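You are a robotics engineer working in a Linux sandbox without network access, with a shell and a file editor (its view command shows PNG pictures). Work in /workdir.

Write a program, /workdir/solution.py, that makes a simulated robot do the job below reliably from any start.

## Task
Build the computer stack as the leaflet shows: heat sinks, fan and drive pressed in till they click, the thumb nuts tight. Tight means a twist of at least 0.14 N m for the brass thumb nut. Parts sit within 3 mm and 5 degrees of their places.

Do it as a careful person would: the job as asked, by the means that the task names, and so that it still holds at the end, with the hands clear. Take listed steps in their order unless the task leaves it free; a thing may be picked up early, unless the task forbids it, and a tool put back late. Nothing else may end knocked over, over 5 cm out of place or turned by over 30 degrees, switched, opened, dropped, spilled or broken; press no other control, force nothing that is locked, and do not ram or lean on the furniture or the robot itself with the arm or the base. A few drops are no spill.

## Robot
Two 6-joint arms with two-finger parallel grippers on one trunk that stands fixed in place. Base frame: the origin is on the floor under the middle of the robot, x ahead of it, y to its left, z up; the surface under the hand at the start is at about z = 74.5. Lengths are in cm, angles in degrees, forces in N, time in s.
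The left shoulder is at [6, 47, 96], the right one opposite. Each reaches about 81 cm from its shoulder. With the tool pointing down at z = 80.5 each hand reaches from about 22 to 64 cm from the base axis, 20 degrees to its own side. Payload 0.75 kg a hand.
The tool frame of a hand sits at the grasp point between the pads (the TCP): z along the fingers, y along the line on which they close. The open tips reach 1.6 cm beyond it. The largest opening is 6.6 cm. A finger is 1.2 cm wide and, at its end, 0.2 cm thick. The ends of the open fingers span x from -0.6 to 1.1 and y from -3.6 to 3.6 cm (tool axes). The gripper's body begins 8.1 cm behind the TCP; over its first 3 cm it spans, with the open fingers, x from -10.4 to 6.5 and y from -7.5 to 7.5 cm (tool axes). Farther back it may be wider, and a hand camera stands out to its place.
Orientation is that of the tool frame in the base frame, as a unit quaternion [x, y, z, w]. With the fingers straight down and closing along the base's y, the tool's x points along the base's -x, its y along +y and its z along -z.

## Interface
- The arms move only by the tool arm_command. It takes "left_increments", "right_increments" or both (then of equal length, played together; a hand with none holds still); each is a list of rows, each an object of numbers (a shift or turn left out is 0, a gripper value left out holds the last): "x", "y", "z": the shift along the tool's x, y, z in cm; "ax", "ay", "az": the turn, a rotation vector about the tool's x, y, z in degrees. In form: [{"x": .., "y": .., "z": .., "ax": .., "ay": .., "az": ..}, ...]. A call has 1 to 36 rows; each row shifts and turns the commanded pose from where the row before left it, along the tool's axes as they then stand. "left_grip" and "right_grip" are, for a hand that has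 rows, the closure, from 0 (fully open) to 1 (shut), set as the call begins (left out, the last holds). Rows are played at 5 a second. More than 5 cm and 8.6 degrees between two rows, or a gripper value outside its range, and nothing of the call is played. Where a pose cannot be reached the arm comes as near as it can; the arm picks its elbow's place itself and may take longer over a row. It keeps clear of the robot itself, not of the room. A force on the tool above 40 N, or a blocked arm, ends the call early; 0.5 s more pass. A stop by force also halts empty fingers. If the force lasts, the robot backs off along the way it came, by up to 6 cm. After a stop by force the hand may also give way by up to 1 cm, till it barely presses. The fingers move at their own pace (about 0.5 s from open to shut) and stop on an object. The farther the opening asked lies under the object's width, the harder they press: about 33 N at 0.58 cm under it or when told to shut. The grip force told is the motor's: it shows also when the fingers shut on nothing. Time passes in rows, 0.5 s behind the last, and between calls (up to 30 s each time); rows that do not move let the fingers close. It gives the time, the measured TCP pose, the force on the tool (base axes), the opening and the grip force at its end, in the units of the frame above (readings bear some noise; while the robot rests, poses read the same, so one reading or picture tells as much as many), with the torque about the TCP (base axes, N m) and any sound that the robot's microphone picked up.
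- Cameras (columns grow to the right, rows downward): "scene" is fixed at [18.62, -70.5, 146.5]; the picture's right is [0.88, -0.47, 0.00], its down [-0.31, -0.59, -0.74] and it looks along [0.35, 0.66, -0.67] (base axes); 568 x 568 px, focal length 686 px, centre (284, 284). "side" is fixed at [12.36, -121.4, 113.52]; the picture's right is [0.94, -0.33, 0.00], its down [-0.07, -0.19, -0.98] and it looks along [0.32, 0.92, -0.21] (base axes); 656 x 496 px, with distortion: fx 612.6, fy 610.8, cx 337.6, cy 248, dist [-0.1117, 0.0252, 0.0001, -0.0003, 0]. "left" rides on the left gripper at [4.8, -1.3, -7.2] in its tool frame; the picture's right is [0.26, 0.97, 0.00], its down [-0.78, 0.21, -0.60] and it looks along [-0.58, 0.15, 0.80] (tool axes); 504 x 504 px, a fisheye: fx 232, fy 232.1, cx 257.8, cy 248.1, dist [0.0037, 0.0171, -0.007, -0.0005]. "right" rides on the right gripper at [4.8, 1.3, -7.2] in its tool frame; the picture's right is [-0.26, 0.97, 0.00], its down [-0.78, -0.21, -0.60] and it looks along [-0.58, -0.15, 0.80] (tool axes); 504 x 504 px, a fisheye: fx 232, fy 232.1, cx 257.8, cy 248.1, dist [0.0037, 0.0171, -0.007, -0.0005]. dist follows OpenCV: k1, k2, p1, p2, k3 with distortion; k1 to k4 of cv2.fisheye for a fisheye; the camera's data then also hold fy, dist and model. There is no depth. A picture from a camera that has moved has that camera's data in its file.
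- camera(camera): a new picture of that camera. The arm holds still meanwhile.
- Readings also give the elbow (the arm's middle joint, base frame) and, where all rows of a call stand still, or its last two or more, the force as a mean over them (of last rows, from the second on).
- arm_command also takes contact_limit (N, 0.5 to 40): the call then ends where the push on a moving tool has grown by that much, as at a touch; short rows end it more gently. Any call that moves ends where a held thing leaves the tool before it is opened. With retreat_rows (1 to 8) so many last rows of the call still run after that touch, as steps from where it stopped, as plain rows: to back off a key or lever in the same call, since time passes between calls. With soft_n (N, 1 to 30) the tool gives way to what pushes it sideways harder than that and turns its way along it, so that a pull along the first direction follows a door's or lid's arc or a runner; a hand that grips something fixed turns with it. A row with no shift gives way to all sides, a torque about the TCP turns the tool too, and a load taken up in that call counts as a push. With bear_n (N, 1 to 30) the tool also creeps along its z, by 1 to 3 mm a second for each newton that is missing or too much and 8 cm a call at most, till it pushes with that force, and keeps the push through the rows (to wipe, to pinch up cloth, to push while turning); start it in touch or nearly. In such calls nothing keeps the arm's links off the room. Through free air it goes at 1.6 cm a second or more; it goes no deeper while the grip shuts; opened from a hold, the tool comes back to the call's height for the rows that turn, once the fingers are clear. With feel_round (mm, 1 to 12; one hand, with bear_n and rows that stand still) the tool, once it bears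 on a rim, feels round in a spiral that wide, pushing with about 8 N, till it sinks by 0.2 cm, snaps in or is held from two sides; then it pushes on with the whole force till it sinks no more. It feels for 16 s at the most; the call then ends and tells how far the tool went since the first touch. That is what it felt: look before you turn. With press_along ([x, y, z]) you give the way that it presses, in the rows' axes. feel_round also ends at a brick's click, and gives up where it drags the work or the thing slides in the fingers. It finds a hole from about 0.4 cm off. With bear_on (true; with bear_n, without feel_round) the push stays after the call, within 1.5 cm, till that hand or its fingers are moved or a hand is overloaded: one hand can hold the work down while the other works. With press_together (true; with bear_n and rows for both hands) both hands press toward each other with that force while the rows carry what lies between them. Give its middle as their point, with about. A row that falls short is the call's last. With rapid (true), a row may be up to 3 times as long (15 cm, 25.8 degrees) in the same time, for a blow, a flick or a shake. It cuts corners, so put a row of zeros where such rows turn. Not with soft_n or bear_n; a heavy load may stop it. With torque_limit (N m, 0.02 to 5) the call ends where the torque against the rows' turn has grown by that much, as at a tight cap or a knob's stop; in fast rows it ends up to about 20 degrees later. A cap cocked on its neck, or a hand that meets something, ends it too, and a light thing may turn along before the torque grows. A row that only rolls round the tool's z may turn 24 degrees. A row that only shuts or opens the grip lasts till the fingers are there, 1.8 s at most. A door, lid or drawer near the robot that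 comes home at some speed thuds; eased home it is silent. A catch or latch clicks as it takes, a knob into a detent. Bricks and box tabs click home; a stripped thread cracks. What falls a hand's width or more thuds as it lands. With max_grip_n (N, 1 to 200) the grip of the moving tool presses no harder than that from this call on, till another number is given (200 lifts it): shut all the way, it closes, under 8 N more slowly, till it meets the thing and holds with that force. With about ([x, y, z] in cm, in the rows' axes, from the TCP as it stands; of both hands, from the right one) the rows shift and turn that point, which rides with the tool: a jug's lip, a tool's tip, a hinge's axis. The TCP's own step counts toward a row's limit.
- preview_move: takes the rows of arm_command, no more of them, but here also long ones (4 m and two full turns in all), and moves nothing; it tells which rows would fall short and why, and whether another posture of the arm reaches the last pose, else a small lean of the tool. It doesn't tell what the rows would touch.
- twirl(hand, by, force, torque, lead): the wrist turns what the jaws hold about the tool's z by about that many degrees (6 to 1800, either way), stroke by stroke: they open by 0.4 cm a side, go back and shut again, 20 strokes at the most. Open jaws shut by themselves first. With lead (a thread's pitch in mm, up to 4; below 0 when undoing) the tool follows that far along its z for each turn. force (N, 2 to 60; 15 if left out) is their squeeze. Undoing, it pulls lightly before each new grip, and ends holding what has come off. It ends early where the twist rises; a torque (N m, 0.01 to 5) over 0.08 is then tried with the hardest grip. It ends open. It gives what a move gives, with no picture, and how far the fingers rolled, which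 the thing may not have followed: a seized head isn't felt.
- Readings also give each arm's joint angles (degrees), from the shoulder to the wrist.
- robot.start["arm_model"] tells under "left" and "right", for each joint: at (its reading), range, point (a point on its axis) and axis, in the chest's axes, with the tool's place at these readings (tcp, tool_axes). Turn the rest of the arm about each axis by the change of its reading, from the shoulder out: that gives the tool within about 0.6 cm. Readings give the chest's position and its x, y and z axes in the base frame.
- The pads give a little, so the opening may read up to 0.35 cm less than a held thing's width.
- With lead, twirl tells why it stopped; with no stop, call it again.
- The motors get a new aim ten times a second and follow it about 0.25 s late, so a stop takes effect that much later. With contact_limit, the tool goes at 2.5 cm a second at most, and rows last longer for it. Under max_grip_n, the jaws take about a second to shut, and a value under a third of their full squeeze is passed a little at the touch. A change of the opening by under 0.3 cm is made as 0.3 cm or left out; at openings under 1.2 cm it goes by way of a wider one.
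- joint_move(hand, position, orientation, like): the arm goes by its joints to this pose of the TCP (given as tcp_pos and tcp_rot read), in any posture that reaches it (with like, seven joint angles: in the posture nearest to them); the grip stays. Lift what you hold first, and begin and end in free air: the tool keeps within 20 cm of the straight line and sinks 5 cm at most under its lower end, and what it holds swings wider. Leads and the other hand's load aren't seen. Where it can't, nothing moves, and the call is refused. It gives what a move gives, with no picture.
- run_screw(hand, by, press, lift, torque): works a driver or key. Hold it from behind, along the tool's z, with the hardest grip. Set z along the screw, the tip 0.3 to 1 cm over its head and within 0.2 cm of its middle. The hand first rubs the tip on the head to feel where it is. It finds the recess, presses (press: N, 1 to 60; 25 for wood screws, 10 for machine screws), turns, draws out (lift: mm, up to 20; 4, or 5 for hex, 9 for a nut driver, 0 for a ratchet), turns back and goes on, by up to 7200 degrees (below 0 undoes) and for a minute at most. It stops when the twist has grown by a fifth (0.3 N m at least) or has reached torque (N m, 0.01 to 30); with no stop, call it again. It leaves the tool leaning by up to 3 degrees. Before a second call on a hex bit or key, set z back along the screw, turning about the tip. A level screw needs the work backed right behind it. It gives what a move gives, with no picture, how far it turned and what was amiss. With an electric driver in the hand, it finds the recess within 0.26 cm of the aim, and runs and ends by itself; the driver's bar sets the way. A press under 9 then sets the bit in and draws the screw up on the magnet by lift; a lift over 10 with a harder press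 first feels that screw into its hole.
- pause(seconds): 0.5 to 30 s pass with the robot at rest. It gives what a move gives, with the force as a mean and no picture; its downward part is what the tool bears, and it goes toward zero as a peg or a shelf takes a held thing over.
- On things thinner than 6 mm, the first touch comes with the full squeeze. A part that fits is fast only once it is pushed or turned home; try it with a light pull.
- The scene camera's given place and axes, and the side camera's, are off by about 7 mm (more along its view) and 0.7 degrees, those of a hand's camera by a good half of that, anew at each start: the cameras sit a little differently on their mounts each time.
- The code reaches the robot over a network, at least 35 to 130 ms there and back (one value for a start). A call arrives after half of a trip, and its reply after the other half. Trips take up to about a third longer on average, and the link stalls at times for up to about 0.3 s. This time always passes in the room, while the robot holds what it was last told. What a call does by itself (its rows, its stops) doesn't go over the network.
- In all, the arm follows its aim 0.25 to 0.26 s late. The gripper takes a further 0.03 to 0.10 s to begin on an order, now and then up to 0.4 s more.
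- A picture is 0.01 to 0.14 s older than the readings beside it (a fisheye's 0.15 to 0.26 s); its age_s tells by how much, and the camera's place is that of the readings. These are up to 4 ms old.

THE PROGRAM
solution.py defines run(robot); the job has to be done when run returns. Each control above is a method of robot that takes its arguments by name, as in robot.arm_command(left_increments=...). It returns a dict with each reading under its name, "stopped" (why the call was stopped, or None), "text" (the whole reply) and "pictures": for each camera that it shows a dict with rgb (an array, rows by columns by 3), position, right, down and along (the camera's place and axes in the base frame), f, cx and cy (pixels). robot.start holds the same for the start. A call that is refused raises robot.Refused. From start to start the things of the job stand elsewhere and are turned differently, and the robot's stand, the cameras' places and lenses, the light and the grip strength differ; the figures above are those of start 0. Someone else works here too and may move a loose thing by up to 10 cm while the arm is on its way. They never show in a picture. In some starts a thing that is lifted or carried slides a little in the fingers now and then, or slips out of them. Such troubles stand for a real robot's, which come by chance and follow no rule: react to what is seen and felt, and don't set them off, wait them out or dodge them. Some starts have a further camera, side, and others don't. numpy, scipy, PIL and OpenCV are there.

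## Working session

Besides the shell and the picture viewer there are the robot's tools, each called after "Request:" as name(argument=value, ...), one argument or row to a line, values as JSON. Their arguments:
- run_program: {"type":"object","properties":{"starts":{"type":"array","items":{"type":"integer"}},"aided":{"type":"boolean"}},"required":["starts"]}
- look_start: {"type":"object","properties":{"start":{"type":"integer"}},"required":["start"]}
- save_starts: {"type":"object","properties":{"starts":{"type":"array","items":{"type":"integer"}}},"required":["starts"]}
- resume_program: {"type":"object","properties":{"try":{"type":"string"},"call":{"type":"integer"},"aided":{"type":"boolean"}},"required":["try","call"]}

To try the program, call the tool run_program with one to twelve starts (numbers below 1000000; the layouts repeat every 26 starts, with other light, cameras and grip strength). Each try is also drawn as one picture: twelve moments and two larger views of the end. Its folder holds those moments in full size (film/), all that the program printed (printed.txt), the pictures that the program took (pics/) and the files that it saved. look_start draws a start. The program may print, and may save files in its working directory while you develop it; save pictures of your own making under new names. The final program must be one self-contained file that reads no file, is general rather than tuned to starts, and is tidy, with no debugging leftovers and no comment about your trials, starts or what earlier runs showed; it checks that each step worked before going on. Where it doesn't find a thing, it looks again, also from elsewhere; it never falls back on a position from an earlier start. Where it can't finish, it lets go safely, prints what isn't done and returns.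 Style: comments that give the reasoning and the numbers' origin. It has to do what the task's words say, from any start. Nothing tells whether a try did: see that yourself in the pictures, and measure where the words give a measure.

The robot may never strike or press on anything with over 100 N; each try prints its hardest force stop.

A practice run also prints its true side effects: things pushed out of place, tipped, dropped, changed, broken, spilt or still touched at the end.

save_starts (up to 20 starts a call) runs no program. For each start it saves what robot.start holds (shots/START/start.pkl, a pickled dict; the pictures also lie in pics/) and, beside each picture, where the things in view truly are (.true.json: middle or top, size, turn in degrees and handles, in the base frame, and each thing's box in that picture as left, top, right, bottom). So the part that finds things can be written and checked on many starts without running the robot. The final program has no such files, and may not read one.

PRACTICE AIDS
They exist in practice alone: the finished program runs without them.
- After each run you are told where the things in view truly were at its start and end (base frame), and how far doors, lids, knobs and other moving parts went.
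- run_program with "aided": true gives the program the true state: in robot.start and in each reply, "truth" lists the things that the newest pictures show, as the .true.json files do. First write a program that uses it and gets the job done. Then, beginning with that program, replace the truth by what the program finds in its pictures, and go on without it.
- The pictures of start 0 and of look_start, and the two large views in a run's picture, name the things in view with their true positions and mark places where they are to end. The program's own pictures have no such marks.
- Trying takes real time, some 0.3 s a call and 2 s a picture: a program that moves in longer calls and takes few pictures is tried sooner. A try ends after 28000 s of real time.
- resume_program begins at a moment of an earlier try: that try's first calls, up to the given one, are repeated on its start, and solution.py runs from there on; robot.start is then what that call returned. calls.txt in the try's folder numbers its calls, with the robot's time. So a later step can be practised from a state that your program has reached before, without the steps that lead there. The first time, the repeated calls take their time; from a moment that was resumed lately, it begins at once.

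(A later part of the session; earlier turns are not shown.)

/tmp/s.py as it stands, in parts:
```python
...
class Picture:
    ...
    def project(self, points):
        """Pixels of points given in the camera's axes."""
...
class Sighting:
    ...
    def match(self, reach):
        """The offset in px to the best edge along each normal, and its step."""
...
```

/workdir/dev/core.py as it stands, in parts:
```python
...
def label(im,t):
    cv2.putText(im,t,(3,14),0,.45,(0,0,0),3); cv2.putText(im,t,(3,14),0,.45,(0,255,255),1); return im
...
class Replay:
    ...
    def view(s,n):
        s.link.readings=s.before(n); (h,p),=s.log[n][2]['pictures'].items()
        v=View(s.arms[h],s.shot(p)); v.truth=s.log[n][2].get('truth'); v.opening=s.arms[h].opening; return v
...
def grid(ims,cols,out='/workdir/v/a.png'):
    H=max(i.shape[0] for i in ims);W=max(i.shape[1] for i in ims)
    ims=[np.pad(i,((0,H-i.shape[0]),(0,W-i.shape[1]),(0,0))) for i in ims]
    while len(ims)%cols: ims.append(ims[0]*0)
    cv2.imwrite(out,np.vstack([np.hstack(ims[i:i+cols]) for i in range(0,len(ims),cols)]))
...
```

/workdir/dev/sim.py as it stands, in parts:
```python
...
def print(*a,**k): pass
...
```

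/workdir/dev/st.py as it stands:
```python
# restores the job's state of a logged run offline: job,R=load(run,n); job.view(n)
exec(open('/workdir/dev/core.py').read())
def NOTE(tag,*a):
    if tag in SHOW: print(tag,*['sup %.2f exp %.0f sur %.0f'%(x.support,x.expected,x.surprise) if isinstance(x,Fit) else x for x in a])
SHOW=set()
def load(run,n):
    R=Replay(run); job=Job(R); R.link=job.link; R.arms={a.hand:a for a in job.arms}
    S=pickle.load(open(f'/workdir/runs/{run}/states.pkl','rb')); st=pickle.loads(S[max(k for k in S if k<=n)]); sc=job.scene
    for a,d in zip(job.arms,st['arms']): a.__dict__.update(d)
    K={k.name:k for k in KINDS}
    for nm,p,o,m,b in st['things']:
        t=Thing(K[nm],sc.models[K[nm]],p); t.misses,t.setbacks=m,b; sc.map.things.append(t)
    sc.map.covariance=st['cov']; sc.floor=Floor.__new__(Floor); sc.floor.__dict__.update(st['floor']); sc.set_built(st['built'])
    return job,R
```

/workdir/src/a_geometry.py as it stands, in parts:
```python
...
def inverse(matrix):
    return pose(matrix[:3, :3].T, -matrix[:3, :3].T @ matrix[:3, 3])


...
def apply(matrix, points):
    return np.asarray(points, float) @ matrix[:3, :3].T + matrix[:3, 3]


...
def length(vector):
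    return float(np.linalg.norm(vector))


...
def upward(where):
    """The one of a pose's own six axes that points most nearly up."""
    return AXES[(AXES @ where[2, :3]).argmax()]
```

```bash
cd /workdir; cat dev/xflip.py dev/tum.py; for s in 94 99; do echo == $s; grep -v -E " (track|new|ring|settle|call) " runs/037_start$s/notes.txt | cut -c1-170 | head -70; done
```

```text
import copy
def flipped(m,h):
    m=copy.deepcopy(m); f=np.array([-1,1,-1.])
    for a,cols in ((m.points,(0,3,6)),(m.ridges,(0,3,6,9)),(m.rods,(0,))):
        for c in cols: a[:,c:c+3]*=f
        a[:,2]+=h
    m.solids[:,0]*=-1; m.solids[:,[2,3]]=h-m.solids[:,[3,2]]
    return m
def experiment(rec):
    job=Job(rec); job.wake(); job.survey(); sc=job.scene
    def photos(t):
        NOTE('PHOTO',t.kind.name,t.middle,upward(t.pose)); NOTE('step',job,0)
        for yaw,h,b in ((0,17,-5),(110,17,-5),(-40,6,0),(70,5,1)):
            v=job.look_at(t.middle,yaw,h,b); sc.update(v)
        NOTE('TRUTH',[(x['name'],x['centre'],x['tilt']) for x in rec.camera(camera='scene')['truth'] if length(np.array(x['centre'])-t.middle)<2])
    for kind in ORDER:
        real=kind.model; t=job.find(kind)
        try:
            job.relay(t,NOWHERE); t=sc.map.things[-1]
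            for flip in (1,0):
                kind.model=sc.models[kind]=t.model=flipped(real,kind.size[2]) if flip else real
                sc.map.remove(t); t.pose=t.pose@kind.turned(DOWN); sc.map.add(t,spread([.3,.3,.02],[.2,.2,5]))
                for k in range(3):
                    job.relay(t,NOWHERE); t=sc.map.things[-1]
                    if flip or t.upright: photos(t)
                    if t.upright: break
        except Trouble as e:
            print(kind.name,e); NOTE('trouble',str(e)); job.attempt('x',lambda:0)
        kind.model=sc.models[kind]=real
# tum.py size cols run,name,from,to[,max] ... : crops of close views of a part (by truth)
exec(open('/workdir/dev/st.py').read())
size,cols=int(sys.argv[1]),int(sys.argv[2]); ims=[]
for a in sys.argv[3:]:
    run,name,n0,n1,*m=a.split(','); job,R=load(run,int(n0)); k=0
    for n,h in R.cams:
        if h=='scene' or not int(n0)<=n<=int(n1): continue
        v=R.view(n); T=[t for t in v.truth or [] if name in t['name']]
        if not T: continue
        c=np.array(T[0]['centre']); d=length(c-v.camera[:3,3]); p=v.pixels(c[None])[0]
        if d>27: continue
        half=232/d*max(T[0]['size'])*1.05; s=size/2/half
        im=cv2.warpAffine(np.ascontiguousarray(255*(v.picture.rgb[...,::-1]/255)**.75).astype(np.uint8),np.array([[s,0,-(p[0]-half)*s],[0,s,-(p[1]-half)*s]]),(size,size),flags=cv2.INTER_CUBIC)
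        ims.append(label(im,f"{run[-2:]}:{n} d{d:.0f} t{T[0]['tilt']}")); k+=1
        if k>=int(m[0] if m else 6): break
    while len(ims)%cols: ims.append(ims[0]*0)
grid(ims,cols)
== 94
2 t6 move left [-0.11 -0.04  0.14] 0.00 [5.3, -1.1, 2.9] 6.60
4 t9 move right [-0.13 -0.1   0.28] 0.00 [4.7, 3.3, 2.1] 6.60
5 t12 move right [-0.04  0.12 -0.3 ] 0.00 [-7.9, -9.5, -2.6] 6.60
7 t16 move right [-0.02 -0.04  0.09] 0.00 [5.8, 2.6, 1.1] 6.60
8 t20 move left [ 0.16  0.17 -0.28] 0.00 [-7.2, 9.2, -2.1] 6.60
10 t21 move left [ 0.02  0.02 -0.24] 0.00 [1.5, -1.1, -4.3] 6.60
12 t24 move left [-0.11  0.01  0.18] 0.00 [8.3, -2.2, 1.3] 6.60
14 t26 move left [ 0.09  0.05 -0.23] 0.00 [-8.5, 2.6, -2.4] 6.60
16 t28 move left [0.22 0.09 0.1 ] 0.00 [-9.6, 1.2, -1.0] 6.60
18 t31 move left [-0.02 -0.06  0.17] 0.00 [-15.3, 12.4, -4.0] 6.60
20 t33 move left [-0.18  0.05 -0.11] 0.00 [11.4, -10.9, 0.8] 6.60
22 t37 move left [-0.06 -0.01  0.1 ] 0.00 [6.4, -1.8, 2.1] 6.60
23 t40 move right [-0.05 -0.02 -0.24] 0.00 [-7.9, -10.5, -2.5] 6.60
25 t42 move right [0.05 0.29 0.04] 0.00 [8.7, 6.0, 1.2] 6.60
27 t44 move right [-0.01 -0.24  0.02] 0.00 [-9.1, -6.1, -2.4] 6.60
29 t46 move right [ 0.1  -0.14 -0.07] 0.00 [-10.9, -5.8, -2.2] 6.60
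31 t48 move right [-0.07 -0.05  0.11] 0.00 [-3.7, -3.9, 0.9] 6.60
32 t48 nudged long spacer sup 0.62 exp 70 sur 8 [-1.53 -0.68 -0.64][-9.8  0.  -0. ]
32 t48 nudged large heat sink sup 0.62 exp 45 sur 1 [-0.48 -0.23 -0.24][-0.   0.  -0.4]
33 t82 move right [-0.16  0.1   0.04] 0.00 [5.4, 3.4, 1.3] 6.60
34 t86 move left [-0.21  0.02 -0.45] 0.00 [-5.4, 3.9, 3.7] 6.60
35 t86 grasp left drive [36.46 22.7  75.11] 0.00 0.01
36 t88 move left [-0.14  0.04 -0.16] 0.00 [-6.1, 5.9, 1.8] 3.40
37 t89 move left [-0.08  0.06 -0.12] 0.00 [-4.6, 2.6, 3.7] 3.40
38 t90 move left [-0.02  0.17 -0.07] 0.00 [-1.6, 0.8, 3.9] 3.40
39 t91 closed 2.07 2.20 [-0.12 -0.01  0.02][ 0.1 -0.3 -0. ] True
40 t93 move left [ 0.14 -0.08  0.14] 0.00 [0.4, -0.5, -6.5] 2.07
41 t93 load drive sup 0.70 exp 64 sur 2 [-0.07  0.01  0.06][-0.1 -0.1  0.1] [0.3  0.01 2.24]
42 t96 move left [ 0.16  0.06 -0.01] 0.00 [-6.3, 8.3, 0.0] 2.07
43 t96 load drive sup 0.73 exp 63 sur 0 [-0.01  0.    0.02][ 0.1 -0.1  0. ] [0.29 0.01 2.26]
43 t96 rest left drive [32.5  8.5 74.5] 0.03
44 t98 move left [0.12 0.12 0.03] 0.00 [-4.2, 6.4, -1.3] 2.07
45 t100 move left [0.01 0.06 0.07] 0.00 [0.9, -1.3, 2.2] 2.07
46 t101 move left [ 0.03 -0.13  0.12] 0.00 [-0.1, -0.8, 3.5] 2.07
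47 t102 move left [-0.01  0.02  0.  ] 0.00 [-4.0, 4.5, -2.0] 2.07
49 t105 move left [ 0.03 -0.04  0.06] 0.00 [-0.3, -0.8, -6.7] 3.29
50 t110 move left [ 0.11  0.13 -0.1 ] 0.00 [-2.4, 2.7, 2.4] 6.58
51 t110 grasp left drive [32.46  8.35 75.1 ] 9.90 30.00
52 t111 move left [0.23 0.01 0.04] 0.00 [4.0, -3.9, -3.7] 5.38
53 t112 move left [-0.12  0.03  0.  ] 0.00 [-3.8, 5.3, 4.1] 5.38
54 t114 move left [ 0.16 -0.12  0.23] 0.00 [-1.2, 1.7, 3.6] 5.38
55 t115 move left [ 0.07 -0.07  0.18] 0.00 [-2.1, 2.3, 4.0] 5.38
56 t117 closed 4.07 4.20 [-0.    0.01  0.04][-0.   0.  -0.3] True
57 t118 move left [ 0.08 -0.06 -0.03] 0.00 [3.4, -3.6, -6.7] 4.07
58 t118 load drive sup 0.91 exp 61 sur 1 [ 0.19 -0.02 -0.14][-0.9 -4.8 -0.5] [ 0.7  -0.01  0.76]
60 t132 move left [ 0.1  -0.08  0.11] 0.00 [-6.2, 5.1, 3.0] 4.07
61 t132 load drive sup 0.88 exp 61 sur 1 [-0.04  0.01  0.02][ 0.5  0.3 -0. ] [ 0.67 -0.    0.77]
61 t132 rest left drive [34.3   6.02 75.6 ] 4.02
62 t135 move left [-0.14 -0.05 -0.03] 0.00 [3.7, -2.6, 0.9] 4.07
63 t136 move left [0.07 0.   0.12] 0.00 [-6.1, 3.9, 4.9] 4.07
64 t138 move left [ 0.06 -0.07  0.19] 0.00 [-7.7, 6.4, 9.8] 4.07
65 t139 move left [ 0.02 -0.03  0.02] 0.00 [3.0, -1.5, -0.7] 4.07
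67 t141 move left [-0.09  0.06 -0.05] 0.00 [7.2, -6.1, -6.7] 5.29
67 t141 PHOTO drive [34.06  5.43 75.6 ] [-1. -0. -0.]
67 t141 step 0
68 t142 move left [ 0.05 -0.01 -0.16] 0.00 [8.3, -7.2, -6.5] 5.29
70 t152 move left [-0.09 -0.08 -0.02] 0.00 [6.3, -9.3, -1.1] 6.58
72 t158 move left [-0.09 -0.    0.12] 0.00 [-6.2, 11.2, -2.7] 6.58
74 t166 move left [-0.08  0.14 -0.04] 0.00 [-1.9, 2.0, 2.0] 6.58
76 t173 move left [-0.04 -0.11  0.05] 0.00 [-3.5, 3.8, 2.8] 6.58
78 t173 TRUTH [('finned drive', [34.4, 5.3, 75.6], 90)]
79 t181 move left [-0.21  0.12 -0.05] 0.00 [-3.1, 7.3, 2.6] 6.58
80 t181 grasp left drive [34.12  5.4  75.6 ] 11.22 30.00
81 t182 move left [-0.08 -0.09 -0.01] 0.00 [0.3, -0.2, 0.1] 5.38
82 t184 move left [ 0.12  0.11 -0.13] 0.00 [-5.6, 13.0, 2.8] 5.38
83 t185 move left [ 0.03 -0.    0.13] 0.00 [-4.5, 9.5, 4.1] 5.38
84 t187 closed 4.07 4.20 [-0.05 -0.    0.01][-0.  0.  0.] True
85 t188 move left [-0.04  0.06 -0.13] 0.00 [0.3, -0.1, -6.0] 4.07
86 t188 load drive sup 0.97 exp 32 sur 0 [-0.   -0.01 -0.01][-0.1  0.   0.3] [ 0.97 -0.    1.92]
88 t200 move left [ 0.08 -0.14  0.17] 0.00 [-6.0, 3.8, 5.0] 4.07
== 99
2 t5 move left [-0.13  0.    0.3 ] 0.00 [5.1, -1.0, 3.6] 6.61
4 t9 move right [-0.05 -0.21  0.2 ] 0.00 [5.1, 3.3, 1.1] 6.61
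5 t13 move right [-0.16  0.08 -0.26] 0.00 [-7.8, -10.6, -3.7] 6.61
7 t16 move right [-0.19  0.1   0.18] 0.00 [5.2, 4.1, 0.8] 6.61
8 t20 move left [ 0.05 -0.04 -0.24] 0.00 [-5.0, 7.7, -1.1] 6.61
10 t22 move left [ 0.09 -0.09 -0.25] 0.00 [7.3, -9.5, -0.5] 6.61
12 t25 move left [-0.18  0.05 -0.03] 0.00 [8.6, -2.2, 1.3] 6.61
14 t27 move left [-0.1   0.1  -0.25] 0.00 [-9.3, 2.6, -2.2] 6.61
16 t29 move left [ 0.09  0.12 -0.07] 0.00 [-7.1, 1.6, -0.2] 6.61
18 t32 move left [0.01 0.04 0.22] 0.00 [-15.7, 13.3, -4.9] 6.61
20 t34 move left [-0.25  0.15 -0.36] 0.00 [13.3, -12.8, 0.7] 6.61
22 t38 move left [-0.06  0.15  0.22] 0.00 [6.2, -0.5, 2.2] 6.61
23 t41 move right [-0.01 -0.03 -0.36] 0.00 [-7.3, -10.2, -2.9] 6.61
25 t44 move right [-0.04  0.03  0.04] 0.00 [8.1, 6.1, 0.8] 6.61
27 t46 move right [ 0.17  0.13 -0.24] 0.00 [-9.8, -6.3, -3.1] 6.61
29 t47 move right [0.05 0.11 0.2 ] 0.00 [-10.5, -4.8, -1.3] 6.61
31 t50 move right [0.12 0.06 0.08] 0.00 [-14.0, -13.9, -4.1] 6.61
33 t84 move right [-0.1   0.02  0.09] 0.00 [5.4, 2.7, 1.5] 6.61
34 t90 move left [ 0.01 -0.17 -0.27] 0.00 [1.9, -1.4, 2.8] 6.61
35 t90 grasp left drive [61.7  13.65 75.1 ] 9.41 25.95
36 t92 move left [-0.27  0.   -0.49] 0.00 [15.9, -11.8, -4.3] 3.38
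37 t93 move left [ 0.02 -0.08  0.23] 0.00 [-12.8, 8.6, 4.2] 3.38
38 t94 move left [0.   0.02 0.03] 0.00 [-3.6, 3.0, 2.8] 3.38
39 t95 closed 2.09 2.20 [-0.02 -0.04  0.03][ 0.1 -0.2  0. ] True
40 t97 move left [-0.07  0.08 -0.35] 0.00 [6.2, -4.5, -6.2] 2.09
41 t97 load drive sup 0.76 exp 55 sur 2 [-0.09  0.06  0.29][ 0.1 -0.8 -0.1] [0.67 0.06 2.43]
42 t102 move left [-0.15  0.08 -0.17] 0.00 [1.3, -2.2, 4.1] 2.05
43 t102 load drive sup 0.69 exp 59 sur 2 [0.11 0.01 0.35][-0.1 -0.9  0.2] [0.74 0.08 2.79]
43 t102 rest left drive [37.   2.5 74.5] 0.28
44 t104 move left [-0.26 -0.03 -0.1 ] 0.00 [6.3, -9.5, -5.3] 2.05
45 t106 move left [-0.03 -0.   -0.04] 0.00 [-4.9, 7.9, 3.6] 2.05
46 t107 move left [-0.04  0.01 -0.04] 0.00 [-3.7, 6.2, 3.0] 2.05
47 t108 move left [ 0.    0.09 -0.05] 0.00 [-2.2, 1.8, -1.4] 2.05
49 t111 move left [0.08 0.   0.07] 0.00 [0.7, -0.6, -5.6] 3.27
50 t112 move left [-0.05  0.18 -0.11] 0.00 [0.8, -1.8, -6.3] 3.27
52 t120 move left [ 0.14 -0.2   0.6 ] 0.00 [0.5, -2.1, 3.9] 6.57
53 t120 grasp left drive [36.69  2.7  75.1 ] 15.99 30.00
54 t122 move left [-0.03  0.23  0.2 ] 0.00 [5.0, -9.9, -5.9] 3.38
55 t124 move left [ 0.11 -0.23 -0.07] 0.00 [-3.4, 6.5, 4.2] 3.38
56 t125 move left [-0.03 -0.08  0.09] 0.00 [0.1, -1.5, 3.1] 3.38
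57 t126 closed 2.09 2.20 [-0.06 -0.04  0.03][ 0.3  0.  -0. ] True
58 t128 move left [-0.01 -0.02 -0.13] 0.00 [2.9, -3.4, -7.1] 2.09
59 t128 load drive sup 0.91 exp 49 sur 1 [0.02 0.02 0.03][-0.4 -0.5 -0.3] [0.61 0.02 1.  ]
61 t142 move left [ 0.08  0.16 -0.32] 0.00 [-3.1, 4.0, 4.0] 2.09
62 t142 load drive sup 0.61 exp 49 sur 1 [-0.05 -0.02  0.02][-0.8 -0.3 -0. ] [0.56 0.02 1.02]
62 t142 rest left drive [31.  24.4 76.6] 0.49
63 t144 move left [ 0.05  0.16 -0.28] 0.00 [5.2, -9.7, -6.2] 2.09
64 t146 move left [-0.04  0.02 -0.19] 0.00 [-3.4, 5.5, 2.8] 2.09
65 t147 move left [-0.03  0.06  0.14] 0.00 [-6.5, 9.4, 8.6] 2.09
66 t148 move left [ 0.01 -0.    0.  ] 0.00 [-0.6, 1.3, -0.2] 2.09
68 t150 move left [-0.05  0.12  0.05] 0.00 [5.4, -8.4, -5.9] 3.31
68 t150 PHOTO drive [30.97 25.06 76.6 ] [0. 1. 0.]
68 t150 step 0
69 t151 move left [-0.16  0.08  0.1 ] 0.00 [4.9, -9.2, -6.3] 3.31
71 t160 move left [0.2  0.07 0.25] 0.00 [6.6, -5.7, -0.5] 6.57
73 t167 move left [-0.09  0.04 -0.04] 0.00 [-4.6, 4.8, 0.1] 6.57
75 t176 move left [0.04 0.09 0.09] 0.00 [0.9, -1.3, 3.5] 6.57
77 t182 move left [ 0.25 -0.22 -0.04] 0.00 [-3.3, 4.2, 1.7] 6.57
79 t182 TRUTH [('finned drive', [30.5, 25.0, 76.6], 90)]
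80 t190 move left [0.04 0.   0.21] 0.00 [6.7, -3.0, -4.0] 6.57
81 t190 grasp left drive [31.04 24.93 76.59] 14.13 30.00
82 t191 move left [-0.15  0.1   0.01] 0.00 [-4.7, 1.4, 0.8] 3.38
83 t192 move left [ 0.02  0.08 -0.13] 0.00 [-4.8, 3.2, 3.5] 3.38
84 t194 move left [-0.09 -0.   -0.09] 0.00 [-4.6, 0.9, 3.3] 3.38
85 t195 closed 2.09 2.20 [-0.04 -0.06 -0.  ][ 0.1 -0.1 -0.3] True
86 t197 move left [ 0.16 -0.06  0.14] 0.00 [-1.1, 0.3, -5.4] 2.09
87 t197 load drive sup 0.92 exp 14 sur 0 [ 0.01  0.01 -0.  ][ 0.1 -0.1  0.1] [1.09 0.01 1.75]
89 t210 move left [-0.23 -0.25  0.  ] 0.00 [-3.0, 8.9, 4.6] 2.09
90 t210 load drive sup 0.56 exp 13 sur 0 [-0.07 -0.06  0.1 ][-0.8  0.9  1.5] [1.05 0.   1.83]
92 t222 move left [-0.14 -0.04 -0.06] 0.00 [12.2, -10.1, 0.0] 2.09
```

```bash
cd /workdir; for s in 91 94 99; do echo == $s; grep -E " (trouble|rest|TRUTH|closed|grasp) " runs/037_start$s/notes.txt | sed -E 's/\[[^]]*\]\[[^]]*\] (True|False)/\1/' | cut -c1-110 | grep -v -E " closed " | awk '{printf "%s; ", $0} END {print ""}' | sed -E 's/ t[0-9]+ / /g; s/heat sink//g; s/left /L /g; s/right /R /g' | cut -c1-3300; done
```

```text
== 91
35 grasp L drive [42.93 19.23 75.11] 0.00 0.01; 43 rest L drive [41.5 17.5 74.5] 0.59; 51 grasp L drive [41.24 17.6  75.1 ] 9.98 30.00; 60 rest L drive [41.2  15.48 75.6 ] 1.80; 77 TRUTH [('finned drive', [41.7, 15.7, 75.6], 90)]; 79 grasp L drive [41.48 15.91 75.6 ] 9.84 30.00; 88 rest L drive [38.5  2.5 74.5] 9.51; 105 TRUTH [('finned drive', [38.8, 2.2, 75.1], 180)]; 109 trouble the drive isn't where it was; 120 grasp L thumb nut [34.6   8.75 75.09] 0.00 0.04; 128 rest L thumb nut [37.   8.5 74.5] 0.01; 136 grasp L thumb nut [37.    8.62 75.1 ] 9.73 30.00; 145 rest L thumb nut [41.5 17.5 75.7] 0.53; 162 TRUTH []; 164 grasp L thumb nut [41.46 17.58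 75.1 ] 9.73 30.00; 173 rest L thumb nut [41.2  15.48 75.45] 0.46; 190 TRUTH []; 192 grasp L thumb nut [41.71 16.37 75.45] 9.83 30.00; 201 rest L thumb nut [41.4  15.86 75.45] None; 206 trouble the thumb nut doesn't come down on the table; 210 rest L thumb nut [39.7   7.98 75.45] 0.20; 219 grasp L fan [64.51  7.67 75.09] 18.92 38.02; 228 rest L fan [37.   1.  74.5] 0.46; 233 trouble the fan doesn't come down on the table; 235 rest L fan [31.  -2.  74.5] 2.08; 245 grasp R large  [62.03 -8.95 75.31] 14.81 38.01; 257 rest R large  [35.5  7.  74.5] 5.89; 266 grasp R large  [35.66  7.29 75.3 ] 9.76 30.00; 274 rest R large  [37.7 -8.  75.8] 25.16; 291 TRUTH [('large ', [38.6, -8.2, 75.8], 90)]; 293 grasp R large  [38.3  -8.04 75.8 ] 11.17 30.00; 302 rest R large  [38.5 -5.  74.5] 21.93; 319 TRUTH [('large ', [38.8, -5.1, 75.3], 180)]; 322 grasp R large  [38.51 -4.92 75.3 ] 9.91 30.00; 331 rest R large  [37.7 -8.  75.8] 25.15; 341 grasp R large  [38.35 -8.05 75.8 ] 10.86 30.00; 351 rest R large  [38.5 -5.  74.5] 21.89; 368 TRUTH [('large ', [38.9, -5.1, 75.3], 0)]; 371 grasp R small  [57.36 -4.42 75.22] 9.65 25.97; 380 rest R small  [35.5  7.  74.5] 1.07; 389 grasp L small  [35.5  7.1 75.2] 9.72 30.00; 401 rest L small  [35.5  7.1 75.9] None; 417 TRUTH [('small ', [35.8, 6.7, 75.2], 0)]; 419 grasp L small  [35.52  6.87 75.23] 9.72 30.00; 431 rest L small  [35.52  6.88 75.93] None; 447 TRUTH [('small ', [35.8, 6.6, 75.2], 0)]; 449 grasp L small  [35.53  6.74 75.27] 9.72 30.00; 461 rest L small  [35.52  6.75 75.97] None; 477 TRUTH [('small ', [35.9, 6.5, 75.2], 0)]; 479 grasp L small  [35.58  6.7  75.26] 0.00 1.10; 487 rest L small  [35.5  7.  74.5] 1.07; 502 TRUTH [('small ', [35.9, 6.8, 75.2], 0)]; 
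== 94
35 grasp L drive [36.46 22.7  75.11] 0.00 0.01; 43 rest L drive [32.5  8.5 74.5] 0.03; 51 grasp L drive [32.46  8.35 75.1 ] 9.90 30.00; 61 rest L drive [34.3   6.02 75.6 ] 4.02; 78 TRUTH [('finned drive', [34.4, 5.3, 75.6], 90)]; 80 grasp L drive [34.12  5.4  75.6 ] 11.22 30.00; 89 rest L drive [46.  13.  74.5] 5.40; 106 TRUTH [('finned drive', [46.4, 12.9, 75.1], 180)]; 108 trouble the drive isn't where it was; 117 grasp L thumb nut [45.03 21.81 75.1 ] 0.00 0.03; 125 rest L thumb nut [50.5 20.5 74.5] 0.01; 133 grasp L thumb nut [50.67 20.47 75.1 ] 9.78 30.00; 142 rest L thumb nut [32.5  22.9  75.45] 2.56; 159 TRUTH []; 161 grasp L thumb nut [32.61 23.17 75.45] 10.16 30.00; 170 rest L thumb nut [30.48 23.8  75.45] 0.83; 186 TRUTH []; 188 grasp L thumb nut [30.96 23.36 75.45] 9.55 30.00; 197 rest L thumb nut [32.5 23.5 74.5] 2.83; 214 TRUTH []; 216 trouble the thumb nut isn't where it was; 220 grasp L fan [28.56 16.39 75.09] 0.00 0.09; 228 rest L fan [31.  10.  74.5] 0.03; 236 grasp L fan [30.97 10.08 75.1 ] 9.69 30.00; 245 rest L fan [34.3   6.02 76.5 ] 3.28; 262 TRUTH [('small fan', [34.4, 5.4, 76.5], 90)]; 264 grasp L fan [34.1   5.46 76.5 ] 11.21 30.00; 273 rest L fan [38.5  8.5 74.5] 4.21; 290 TRUTH [('small fan', [38.9, 8.5, 75.1], 180)]; 292 grasp L fan [38.72  8.47 75.1 ] 9.95 30.00; 301 rest L fan [48.7  19.98 76.5 ] 2.93; 310 trouble the fan isn't where it was; 315 grasp R large  [ 42.06 -22.66  75.32] 7.02 10.03; 323 rest R large  [34.   7.  74.5] 0.14; 331 grasp R large  [33.93  7.19 75.3 ] 9.80 30.00; 346 rest R large  [42.31 -6.1  75.8 ] 24.76; 363 TRUTH [('large ', [43.2, -6.4, 75.8], 90)]; 365 grasp R large  [42.9  -6.34 75.8 ] 11.24 30.00; 375 rest R large  [34.   8.5 74.5] 0.79; 392 TRUTH [('large ', [34.5, 8.4, 75.3], 180)]; 394 grasp L large  [34.16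  8.47 75.31] 9.77 30.00; 405 rest L large  [34.4   9.19 75.8 ] 0.66; 415 grasp L large  [34.09  8.74 75.8 ] 11.22 30.00; 423 rest L large  [33.6   7.69 75.8 ] 0.17; 432 grasp R large  [34.47  6.34 75.8 ] 9.80 30.00; 443 rest R large  [35.5  8.5 74.5] 2.25; 460 TRUTH [('large ', [35.9, 8.4, 75.3], 0)]; 462 grasp L small  [30.21  0.9  75.21] 0.00 0.05; 470 rest L small  [31.   1.  74.5] 0.03; 479 grasp R small  [31.29  0.83 75.2 ] 9.78 30.00; 488 rest R small  [41.5  9.3 75.2] 1.54; 505 TRUTH [('small ', [41.8, 9.1, 75.2], 90)]; 507 grasp L small  [41.48  9.11 75.2 ] 9.92 30.00; 520 rest L small  [31.   2.5 74.5] 0.75; 537 TRUTH [('small ', [31.4, 2.6, 75.2], 180)]; 540 trouble the small  isn't where it was; 
== 99
35 grasp L drive [61.7  13.65 75.1 ] 9.41 25.95; 43 rest L drive [37.   2.5 74.5] 0.28; 53 grasp L drive [36.69  2.7  75.1 ] 15.99 30.00; 62 rest L drive [31.  24.4 76.6] 0.49; 79 TRUTH [('finned drive', [30.5, 25.0, 76.6], 90)]; 81 grasp L drive [31.04 24.93 76.59] 14.13 30.00; 98 rest L drive [38.5  2.5 74.5] 11.87; 115 TRUTH [('finned drive', [37.9, 2.6, 75.1], 180)]; 118 trouble the drive isn't where it was; 128 grasp L thumb nut [34.53  8.9  75.09] 0.00 0.02; 136 rest L thumb nut [35.5  7.  74.5] 0.01; 144 grasp L thumb nut [35.63  6.93 75.1 ] 9.72 30.00; 153 rest L thumb nut [37.9   8.5  75.45] 1.39; 170 TRUTH []; 172 grasp L thumb nut [38.61  8.36 75.45] 11.47 30.00; 181 rest L thumb nut [38.5  2.5 74.5] 0.70; 186 trouble the thumb nut doesn't come down on the table; 188 rest L thumb nut [37.   8.5 74.5] 0.76; 198 grasp L fan [37.6  16.44 75.06] 0.01 0.37; 206 rest L fan [38.5 22.  74.5] 0.04; 214 trouble the fan isn't where it was; 218 grasp L large  [31.55 17.44 75.34] 0.00 0.13; 226 rest L large  [31.  17.5 74.5] 0.02; 234 grasp L large  [31.08 17.44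 75.3 ] 9.64 30.00; 243 rest L large  [34.4  16.69 75.8 ] 3.11; 260 TRUTH [('large ', [33.7, 16.1, 75.8], 90)]; 262 grasp L large  [34.3  15.97 75.8 ] 9.75 30.00; 271 rest L large  [31.  17.5 74.5] 1.83; 288 TRUTH [('large ', [30.4, 17.4, 75.3], 180)]; 290 grasp L large  [30.93 17.29 75.31] 9.67 30.00; 301 rest L large  [38.5 15.3 75.8] 0.92; 311 grasp L large  [38.47 14.66 75.8 ] 11.16 30.00; 319 rest L large  [38.5 15.3 75.8] 0.17; 327 grasp L large  [38.53 13.99 75.8 ] 11.15 30.00; 335 rest L large  [38.5 15.3 75.8] 0.18; 344 grasp R small  [ 53.8  -24.04  75.21] 6.01 0.01; 352 rest R small  [32.5 -0.5 74.5] 0.01; 360 grasp R small  [32.71 -0.39 75.2 ] 10.17 30.00; 373 rest R small  [32.5 15.3 75.2] 2.35; 390 TRUTH [('small ', [31.8, 15.7, 75.2], 90)]; 392 trouble the small  isn't where it was; 
```

```bash
cd /workdir; python dev/tum.py 150 8 "037_start91,drive,88,106,8" "037_start94,drive,86,110,8" "036_start90,fan,369,420,8" "036_start94,small heat,40,400,8" "036_start95,large heat,100,400,8"; grep -h -E "DROP|TRUTH" runs/036_start9[04568]/notes.txt | cut -c1-150
```

```text
95 t204 DROP large heat sink [40.42  3.26 82.33] 0.43
99 t208 TRUTH [([40.2, 3.0, 75.3], 0)]
169 t314 DROP long spacer [36.59  8.   82.71] 0.60
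173 t318 TRUTH [([27.1, -12.4, 76.0], 0), ([29.5, 1.3, 76.0], 0), ([36.4, 7.6, 76.0], 0), ([58.4, 6.7, 76.0], 0)]
296 t518 DROP long spacer [42.11  4.32 78.11] 1.08
300 t522 TRUTH [([45.6, 8.6, 77.1], 0), ([36.8, 17.0, 77.1], 0), ([47.2, 12.7, 77.1], 0), ([41.7, 4.1, 76.0], 0)]
364 t619 DROP fan [43.81 17.01 83.06] 0.40
368 t623 TRUTH [([45.3, 21.4, 75.1], 180)]
179 t361 DROP small heat sink [42.9   9.57 82.85] 0.33
183 t365 TRUTH [([46.5, 2.9, 75.2], 90)]
84 t160 DROP large heat sink [42.09 -6.96 77.66] 0.52
88 t163 TRUTH [([44.2, -7.7, 75.8], 90)]
162 t362 DROP long spacer [29.79  3.72 77.94] 0.95
166 t366 TRUTH [([30.2, 3.6, 76.0], 0), ([34.2, -13.9, 76.0], 0), ([60.1, -21.9, 76.0], 0), ([46.5, 30.7, 76.0], 0)]
239 t534 DROP large heat sink [40.56 -9.14 79.62] 18.04
243 t537 TRUTH [([40.9, -9.6, 75.3], 0)]
327 t675 DROP small heat sink [30.07  2.96 82.44] 0.17
331 t678 TRUTH [([26.0, 4.4, 75.2], 180)]
42 t100 DROP fan [52.28 23.02 77.98] 0.48
46 t104 TRUTH [([54.9, 23.5, 76.0], 27)]
80 t179 DROP large heat sink [53.51 20.53 82.53] 0.25
84 t182 TRUTH [([57.5, 19.3, 75.8], 90)]
```

View /workdir/v/a.png

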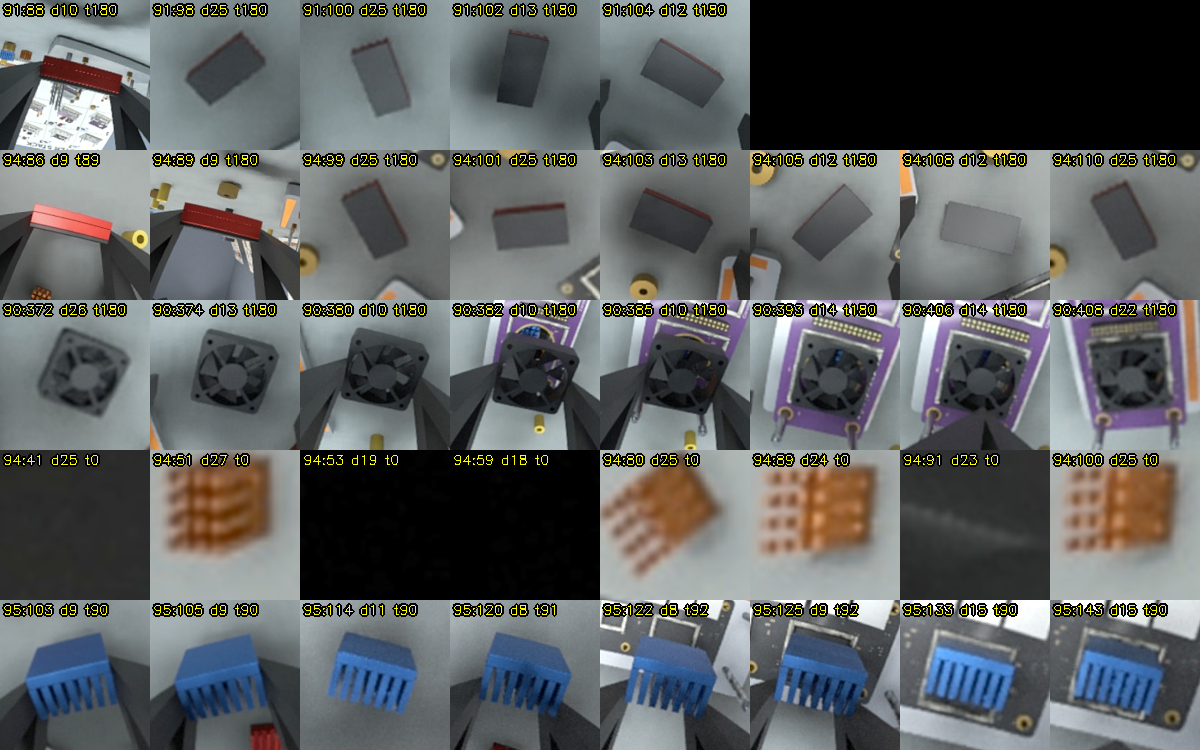

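```bash
cd /workdir; cat > dev/tumset.py <<'E'
# collects close views of the parts photographed by xflip, with their known poses -> /tmp/tumset.pkl
exec(open('/workdir/dev/st.py').read())
import re
out=[]
for run in sys.argv[1:]:
    L=open(f'runs/{run}/notes.txt').read().split('\n')
    for i,l in enumerate(L):
        m=re.match(r'(\d+) t\d+ PHOTO (.*?) \[(.*?)\] \[(.*?)\]',l)
        if not m: continue
        n=int(m[1]); job,R=load(run,n); mid=np.array(m[3].split(),float)
        t=min(job.scene.map.things,key=lambda t:length(t.middle-mid))
        end=next(int(x.split()[0]) for x in L[i:] if ' TRUTH ' in x); tl=next(x for x in L[i:] if ' TRUTH ' in x)
        tilt=re.findall(r'\], (\d+)\)',tl)
        cams=[c for c,h in R.cams if h!='scene' and c>n][:5]
        print(run,n,t.kind.name,upward(t.pose),tilt,cams)
        for c in cams:
            v=R.view(c)
            out.append(dict(run=run,n=c,n0=n,kind=t.kind.name,pose=t.pose,tilt=tilt,camera=v.camera,picture=v.picture))
pickle.dump(out,open('/tmp/tumset.pkl','wb'))
E
python dev/tumset.py 037_start91 037_start94 037_start99 | cut -c1-120
cat > /tmp/show.py <<'E'
exec(open('/workdir/dev/st.py').read())
S=pickle.load(open('/tmp/tumset.pkl','rb')); K={k.name:k for k in KINDS}; ims=[]; size=130
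for s in S:
    if not any(a in s['kind'] for a in sys.argv[1:]): continue
    k=K[s['kind']]; c=apply(inverse(s['camera'])@s['pose'],k.size[2]/2*UP); d=length(c); p=s['picture'].project(c)
    half=232/d*max(k.size)*1.15; z=size/2/half
    im=cv2.warpAffine(np.ascontiguousarray(255*(s['picture'].rgb[...,::-1]/255)**.75).astype(np.uint8),np.array([[z,0,-(p[0]-half)*z],[0,z,-(p[1]-half)*z]]),(size,size),flags=cv2.INTER_CUBIC)
    ims.append(label(im,f"{s['run'][-2:]}:{s['n']} d{d:.0f} {''.join(s['tilt'])}"))
grid(ims,10)
E
python /tmp/show.py nut small
```

```text
037_start91 66 drive [-1. -0. -0.] ['90'] [70, 72, 74, 76, 79]
037_start91 94 drive [0. 0. 1.] ['180'] [98, 100, 102, 104, 109]
037_start91 152 thumb nut [-0. -0. -1.] [] [155, 157, 159, 161, 164]
037_start91 179 thumb nut [0. 1. 0.] [] [183, 185, 187, 189, 192]
037_start91 280 large heat sink [-0. -1. -0.] ['90'] [284, 286, 288, 290, 293]
037_start91 308 large heat sink [0. 0. 1.] ['180'] [312, 314, 316, 318, 322]
037_start91 357 large heat sink [0. 0. 1.] ['0'] [361, 363, 365, 367, 371]
037_start91 407 small heat sink [-0. -0. -1.] ['0'] [410, 412, 414, 416, 419]
037_start91 437 small heat sink [-0. -0. -1.] ['0'] [440, 442, 444, 446, 449]
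037_start91 467 small heat sink [-0. -0. -1.] ['0'] [470, 472, 474, 476, 479]
037_start91 493 small heat sink [0. 0. 1.] ['0'] [495, 497, 499, 501]
037_start94 67 drive [-1. -0. -0.] ['90'] [71, 73, 75, 77, 80]
037_start94 95 drive [0. 0. 1.] ['180'] [99, 101, 103, 105, 108]
037_start94 148 thumb nut [0. 1. 0.] [] [152, 154, 156, 158, 161]
037_start94 177 thumb nut [0. 1. 0.] [] [179, 181, 183, 185, 188]
037_start94 203 thumb nut [0. 0. 1.] [] [207, 209, 211, 213, 216]
037_start94 251 fan [-1. -0. -0.] ['90'] [255, 257, 259, 261, 264]
037_start94 279 fan [0. 0. 1.] ['180'] [283, 285, 287, 289, 292]
037_start94 352 large heat sink [-1. -0. -0.] ['90'] [356, 358, 360, 362, 365]
037_start94 381 large heat sink [0. 0. 1.] ['180'] [385, 387, 389, 391, 394]
037_start94 449 large heat sink [0. 0. 1.] ['0'] [453, 455, 457, 459, 462]
037_start94 494 small heat sink [-0. -1. -0.] ['90'] [498, 500, 502, 504, 507]
037_start94 526 small heat sink [0. 0. 1.] ['180'] [530, 532, 534, 536, 540]
037_start99 68 drive [0. 1. 0.] ['90'] [72, 74, 76, 78, 81]
037_start99 104 drive [0. 0. 1.] ['180'] [108, 110, 112, 114, 118]
037_start99 159 thumb nut [0. 1. 0.] [] [163, 165, 167, 169, 172]
037_start99 249 large heat sink [-0. -1. -0.] ['90'] [253, 255, 257, 259, 262]
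037_start99 277 large heat sink [0. 0. 1.] ['180'] [281, 283, 285, 287, 290]
037_start99 379 small heat sink [-0. -1. -0.] ['90'] [383, 385, 387, 389, 392]
```

View /workdir/v/a.png

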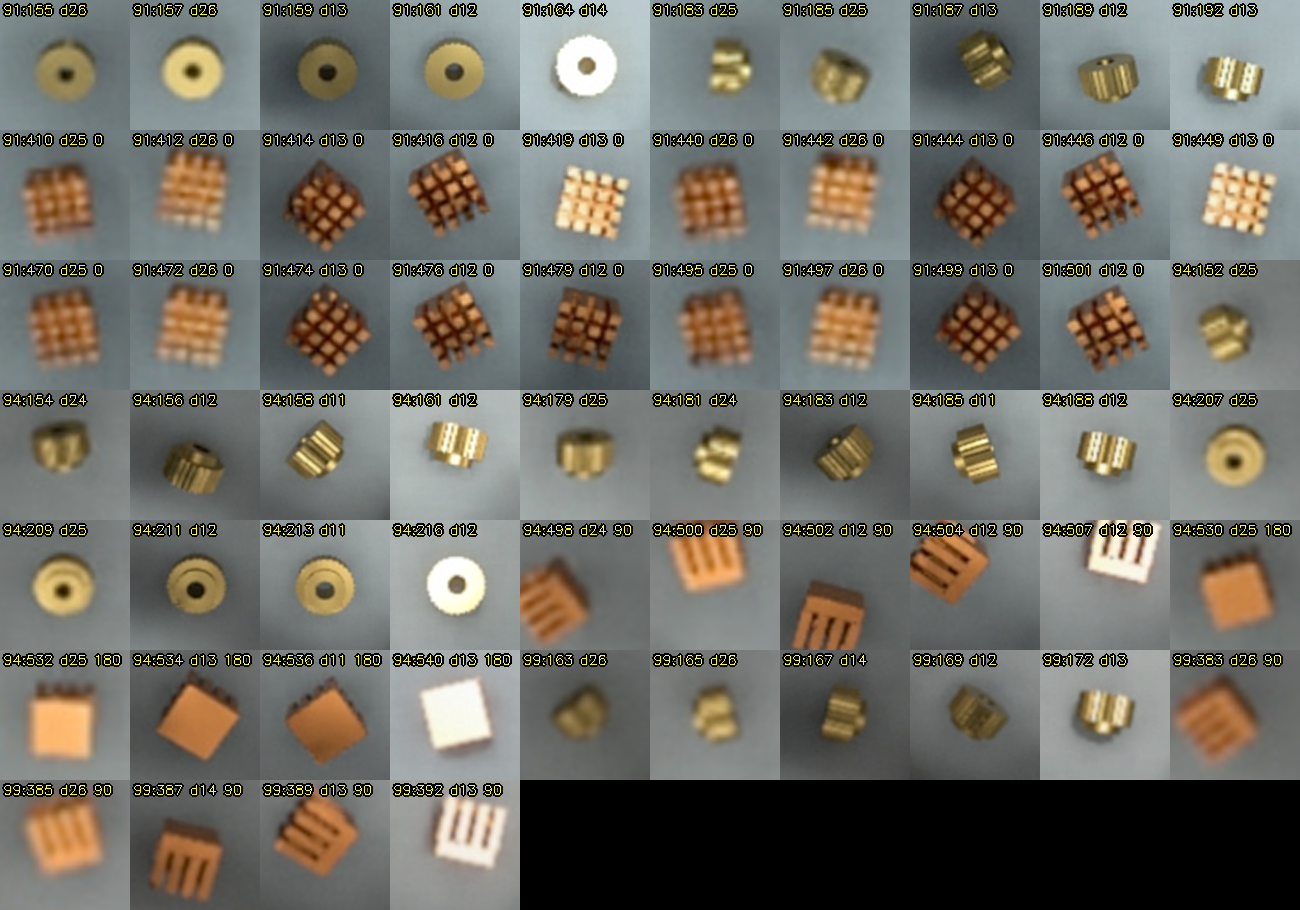

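```bash
cd /workdir; awk '$1>=219 && $1<=240' runs/037_start91/notes.txt | grep -v -E " (track|new|ring) " | cut -c1-170; python dev/tum.py 220 4 "037_start91,fan,219,245,8"; sed -n 1,400p src/d_arm.py | grep -n -A14 "def tool_rotation\|def reaches\|def strain"
```

```text
219 t510 grasp left fan [64.51  7.67 75.09] 18.92 38.02
220 t512 move left [-0.02 -0.16  0.08] 0.00 [11.0, -6.7, -1.8] 6.55
221 t513 move left [ 0.05 -0.11  0.39] 0.00 [-12.9, 6.5, 4.0] 6.55
222 t515 move left [ 0.11 -0.09  0.24] 0.00 [-6.9, 4.6, 3.9] 6.55
223 t516 move left [ 0.1  -0.11  0.37] 0.00 [-5.4, 2.8, 2.9] 6.55
224 t518 closed 5.02 5.46 [-0.    0.04  0.01][-0.2  0.2 -0. ] True
225 t519 move left [-0.24  0.11 -0.66] 0.00 [9.6, -5.5, -5.9] 5.02
226 t519 load fan sup 0.30 exp 96 sur 1 [0.01 0.   0.04][-0.3  0.6  0.1] [1.16 0.02 2.07]
227 t527 move left [ 0.11  0.16 -0.15] 0.00 [0.1, -1.1, 2.7] 5.02
228 t527 load fan sup 0.29 exp 97 sur 0 [0.01 0.01 0.04][0.1 0.4 0.1] [1.16 0.01 2.07]
228 t527 rest left fan [37.   1.  74.5] 0.46
229 t529 move left [0.09 0.05 0.05] 0.00 [-6.0, 4.5, 0.1] 5.02
230 t531 move left [ 0.25 -0.13  0.58] 0.00 [-8.8, 8.9, 10.7] 5.02
231 t533 move left [ 0.37 -0.54  1.16] 0.00 [-6.4, 6.8, 16.4] 5.02
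232 t535 move left [-0.06  0.14 -0.74] 0.00 [0.9, -0.2, -6.0] 5.02
233 t536 trouble the fan doesn't come down on the table
234 t539 move left [ 0.08  0.08 -0.14] 0.00 [-5.6, 6.6, 2.2] 5.02
235 t539 load fan sup 0.27 exp 96 sur 5 [-0.08  0.02  0.11][ 0.2  3.1 -0.1] [1.16 0.01 2.08]
235 t539 rest left fan [31.  -2.  74.5] 2.08
236 t541 move left [ 0.07  0.07 -0.14] 0.00 [6.8, -6.8, -2.4] 5.02
237 t542 move left [0.05 0.06 0.01] 0.00 [-9.6, 10.9, 3.4] 5.02
238 t544 move left [ 0.07 -0.01  0.21] 0.00 [-6.4, 9.9, 5.4] 5.02
239 t545 move left [ 0.01 -0.01  0.01] 0.00 [-2.7, 4.3, 0.0] 5.02
18:def tool_rotation(yaw, lean=0.0, side=0.0):
19-    """Fingers down and turned by yaw. lean swings their tips away from the camera's side."""
20-    return about_z(yaw) @ turn((0, -lean * DEG, 0)) @ turn((side * DEG, 0, 0)) @ DOWN
21-
22-
23-def at_height(where, z):
24-    return shift(z=z - where[2, 3]) @ where
25-
26-
27-class Trouble(Exception):
28-    """A step didn't work out, and may be tried again."""
29-
30-
31-class Link:
32-    """The connection to the robot. It keeps the newest readings and counts the snaps heard."""
--
123:    def reaches(self, target):
124-        return 24 < length(self.wrist(target)) < ARM_LENGTH
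125-
126-    def within_reach(self, target):
127-        """The target, drawn toward the shoulder at its own height if it is too far."""
128-        wrist = self.wrist(target)
129-        room = np.sqrt((ARM_LENGTH + 0.4) ** 2 - wrist[2] ** 2)
130-        return shift(*wrist[:2] * min(0, room / length(wrist[:2]) - 1)) @ target
131-
132:    def strain(self, target):
133-        """A cost for the posture. A straight wrist would make the forearm spin."""
134-        joints = self.posture(target)
135-        margins = np.minimum(joints - self.limits[:, 0], self.limits[:, 1] - joints) / DEG
136-        # The shoulder needs nearly all of its range for the farthest parts.
137-        if margins[1] < 0.5 or margins[5] < 10 or joints[4] < 12 * DEG or abs(joints[3]) > 95 * DEG:
138-            return np.inf
139-        return (abs(joints[3]) + 0.3 * abs(joints[5] - self.joints[5])) / 2 + (
140-            max(4 - margins[1], 0) + max(25 - joints[4] / DEG, 0) / 4)
141-
142-    @property
143-    def joints(self):
144-        """The true joint angles. The pose's reading refines theirs, which are rounded."""
145-        joints = np.array(self.reading("joint angles"))[REAL_JOINTS] * DEG
146-        tool, jacobian = self.forward(joints)
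```

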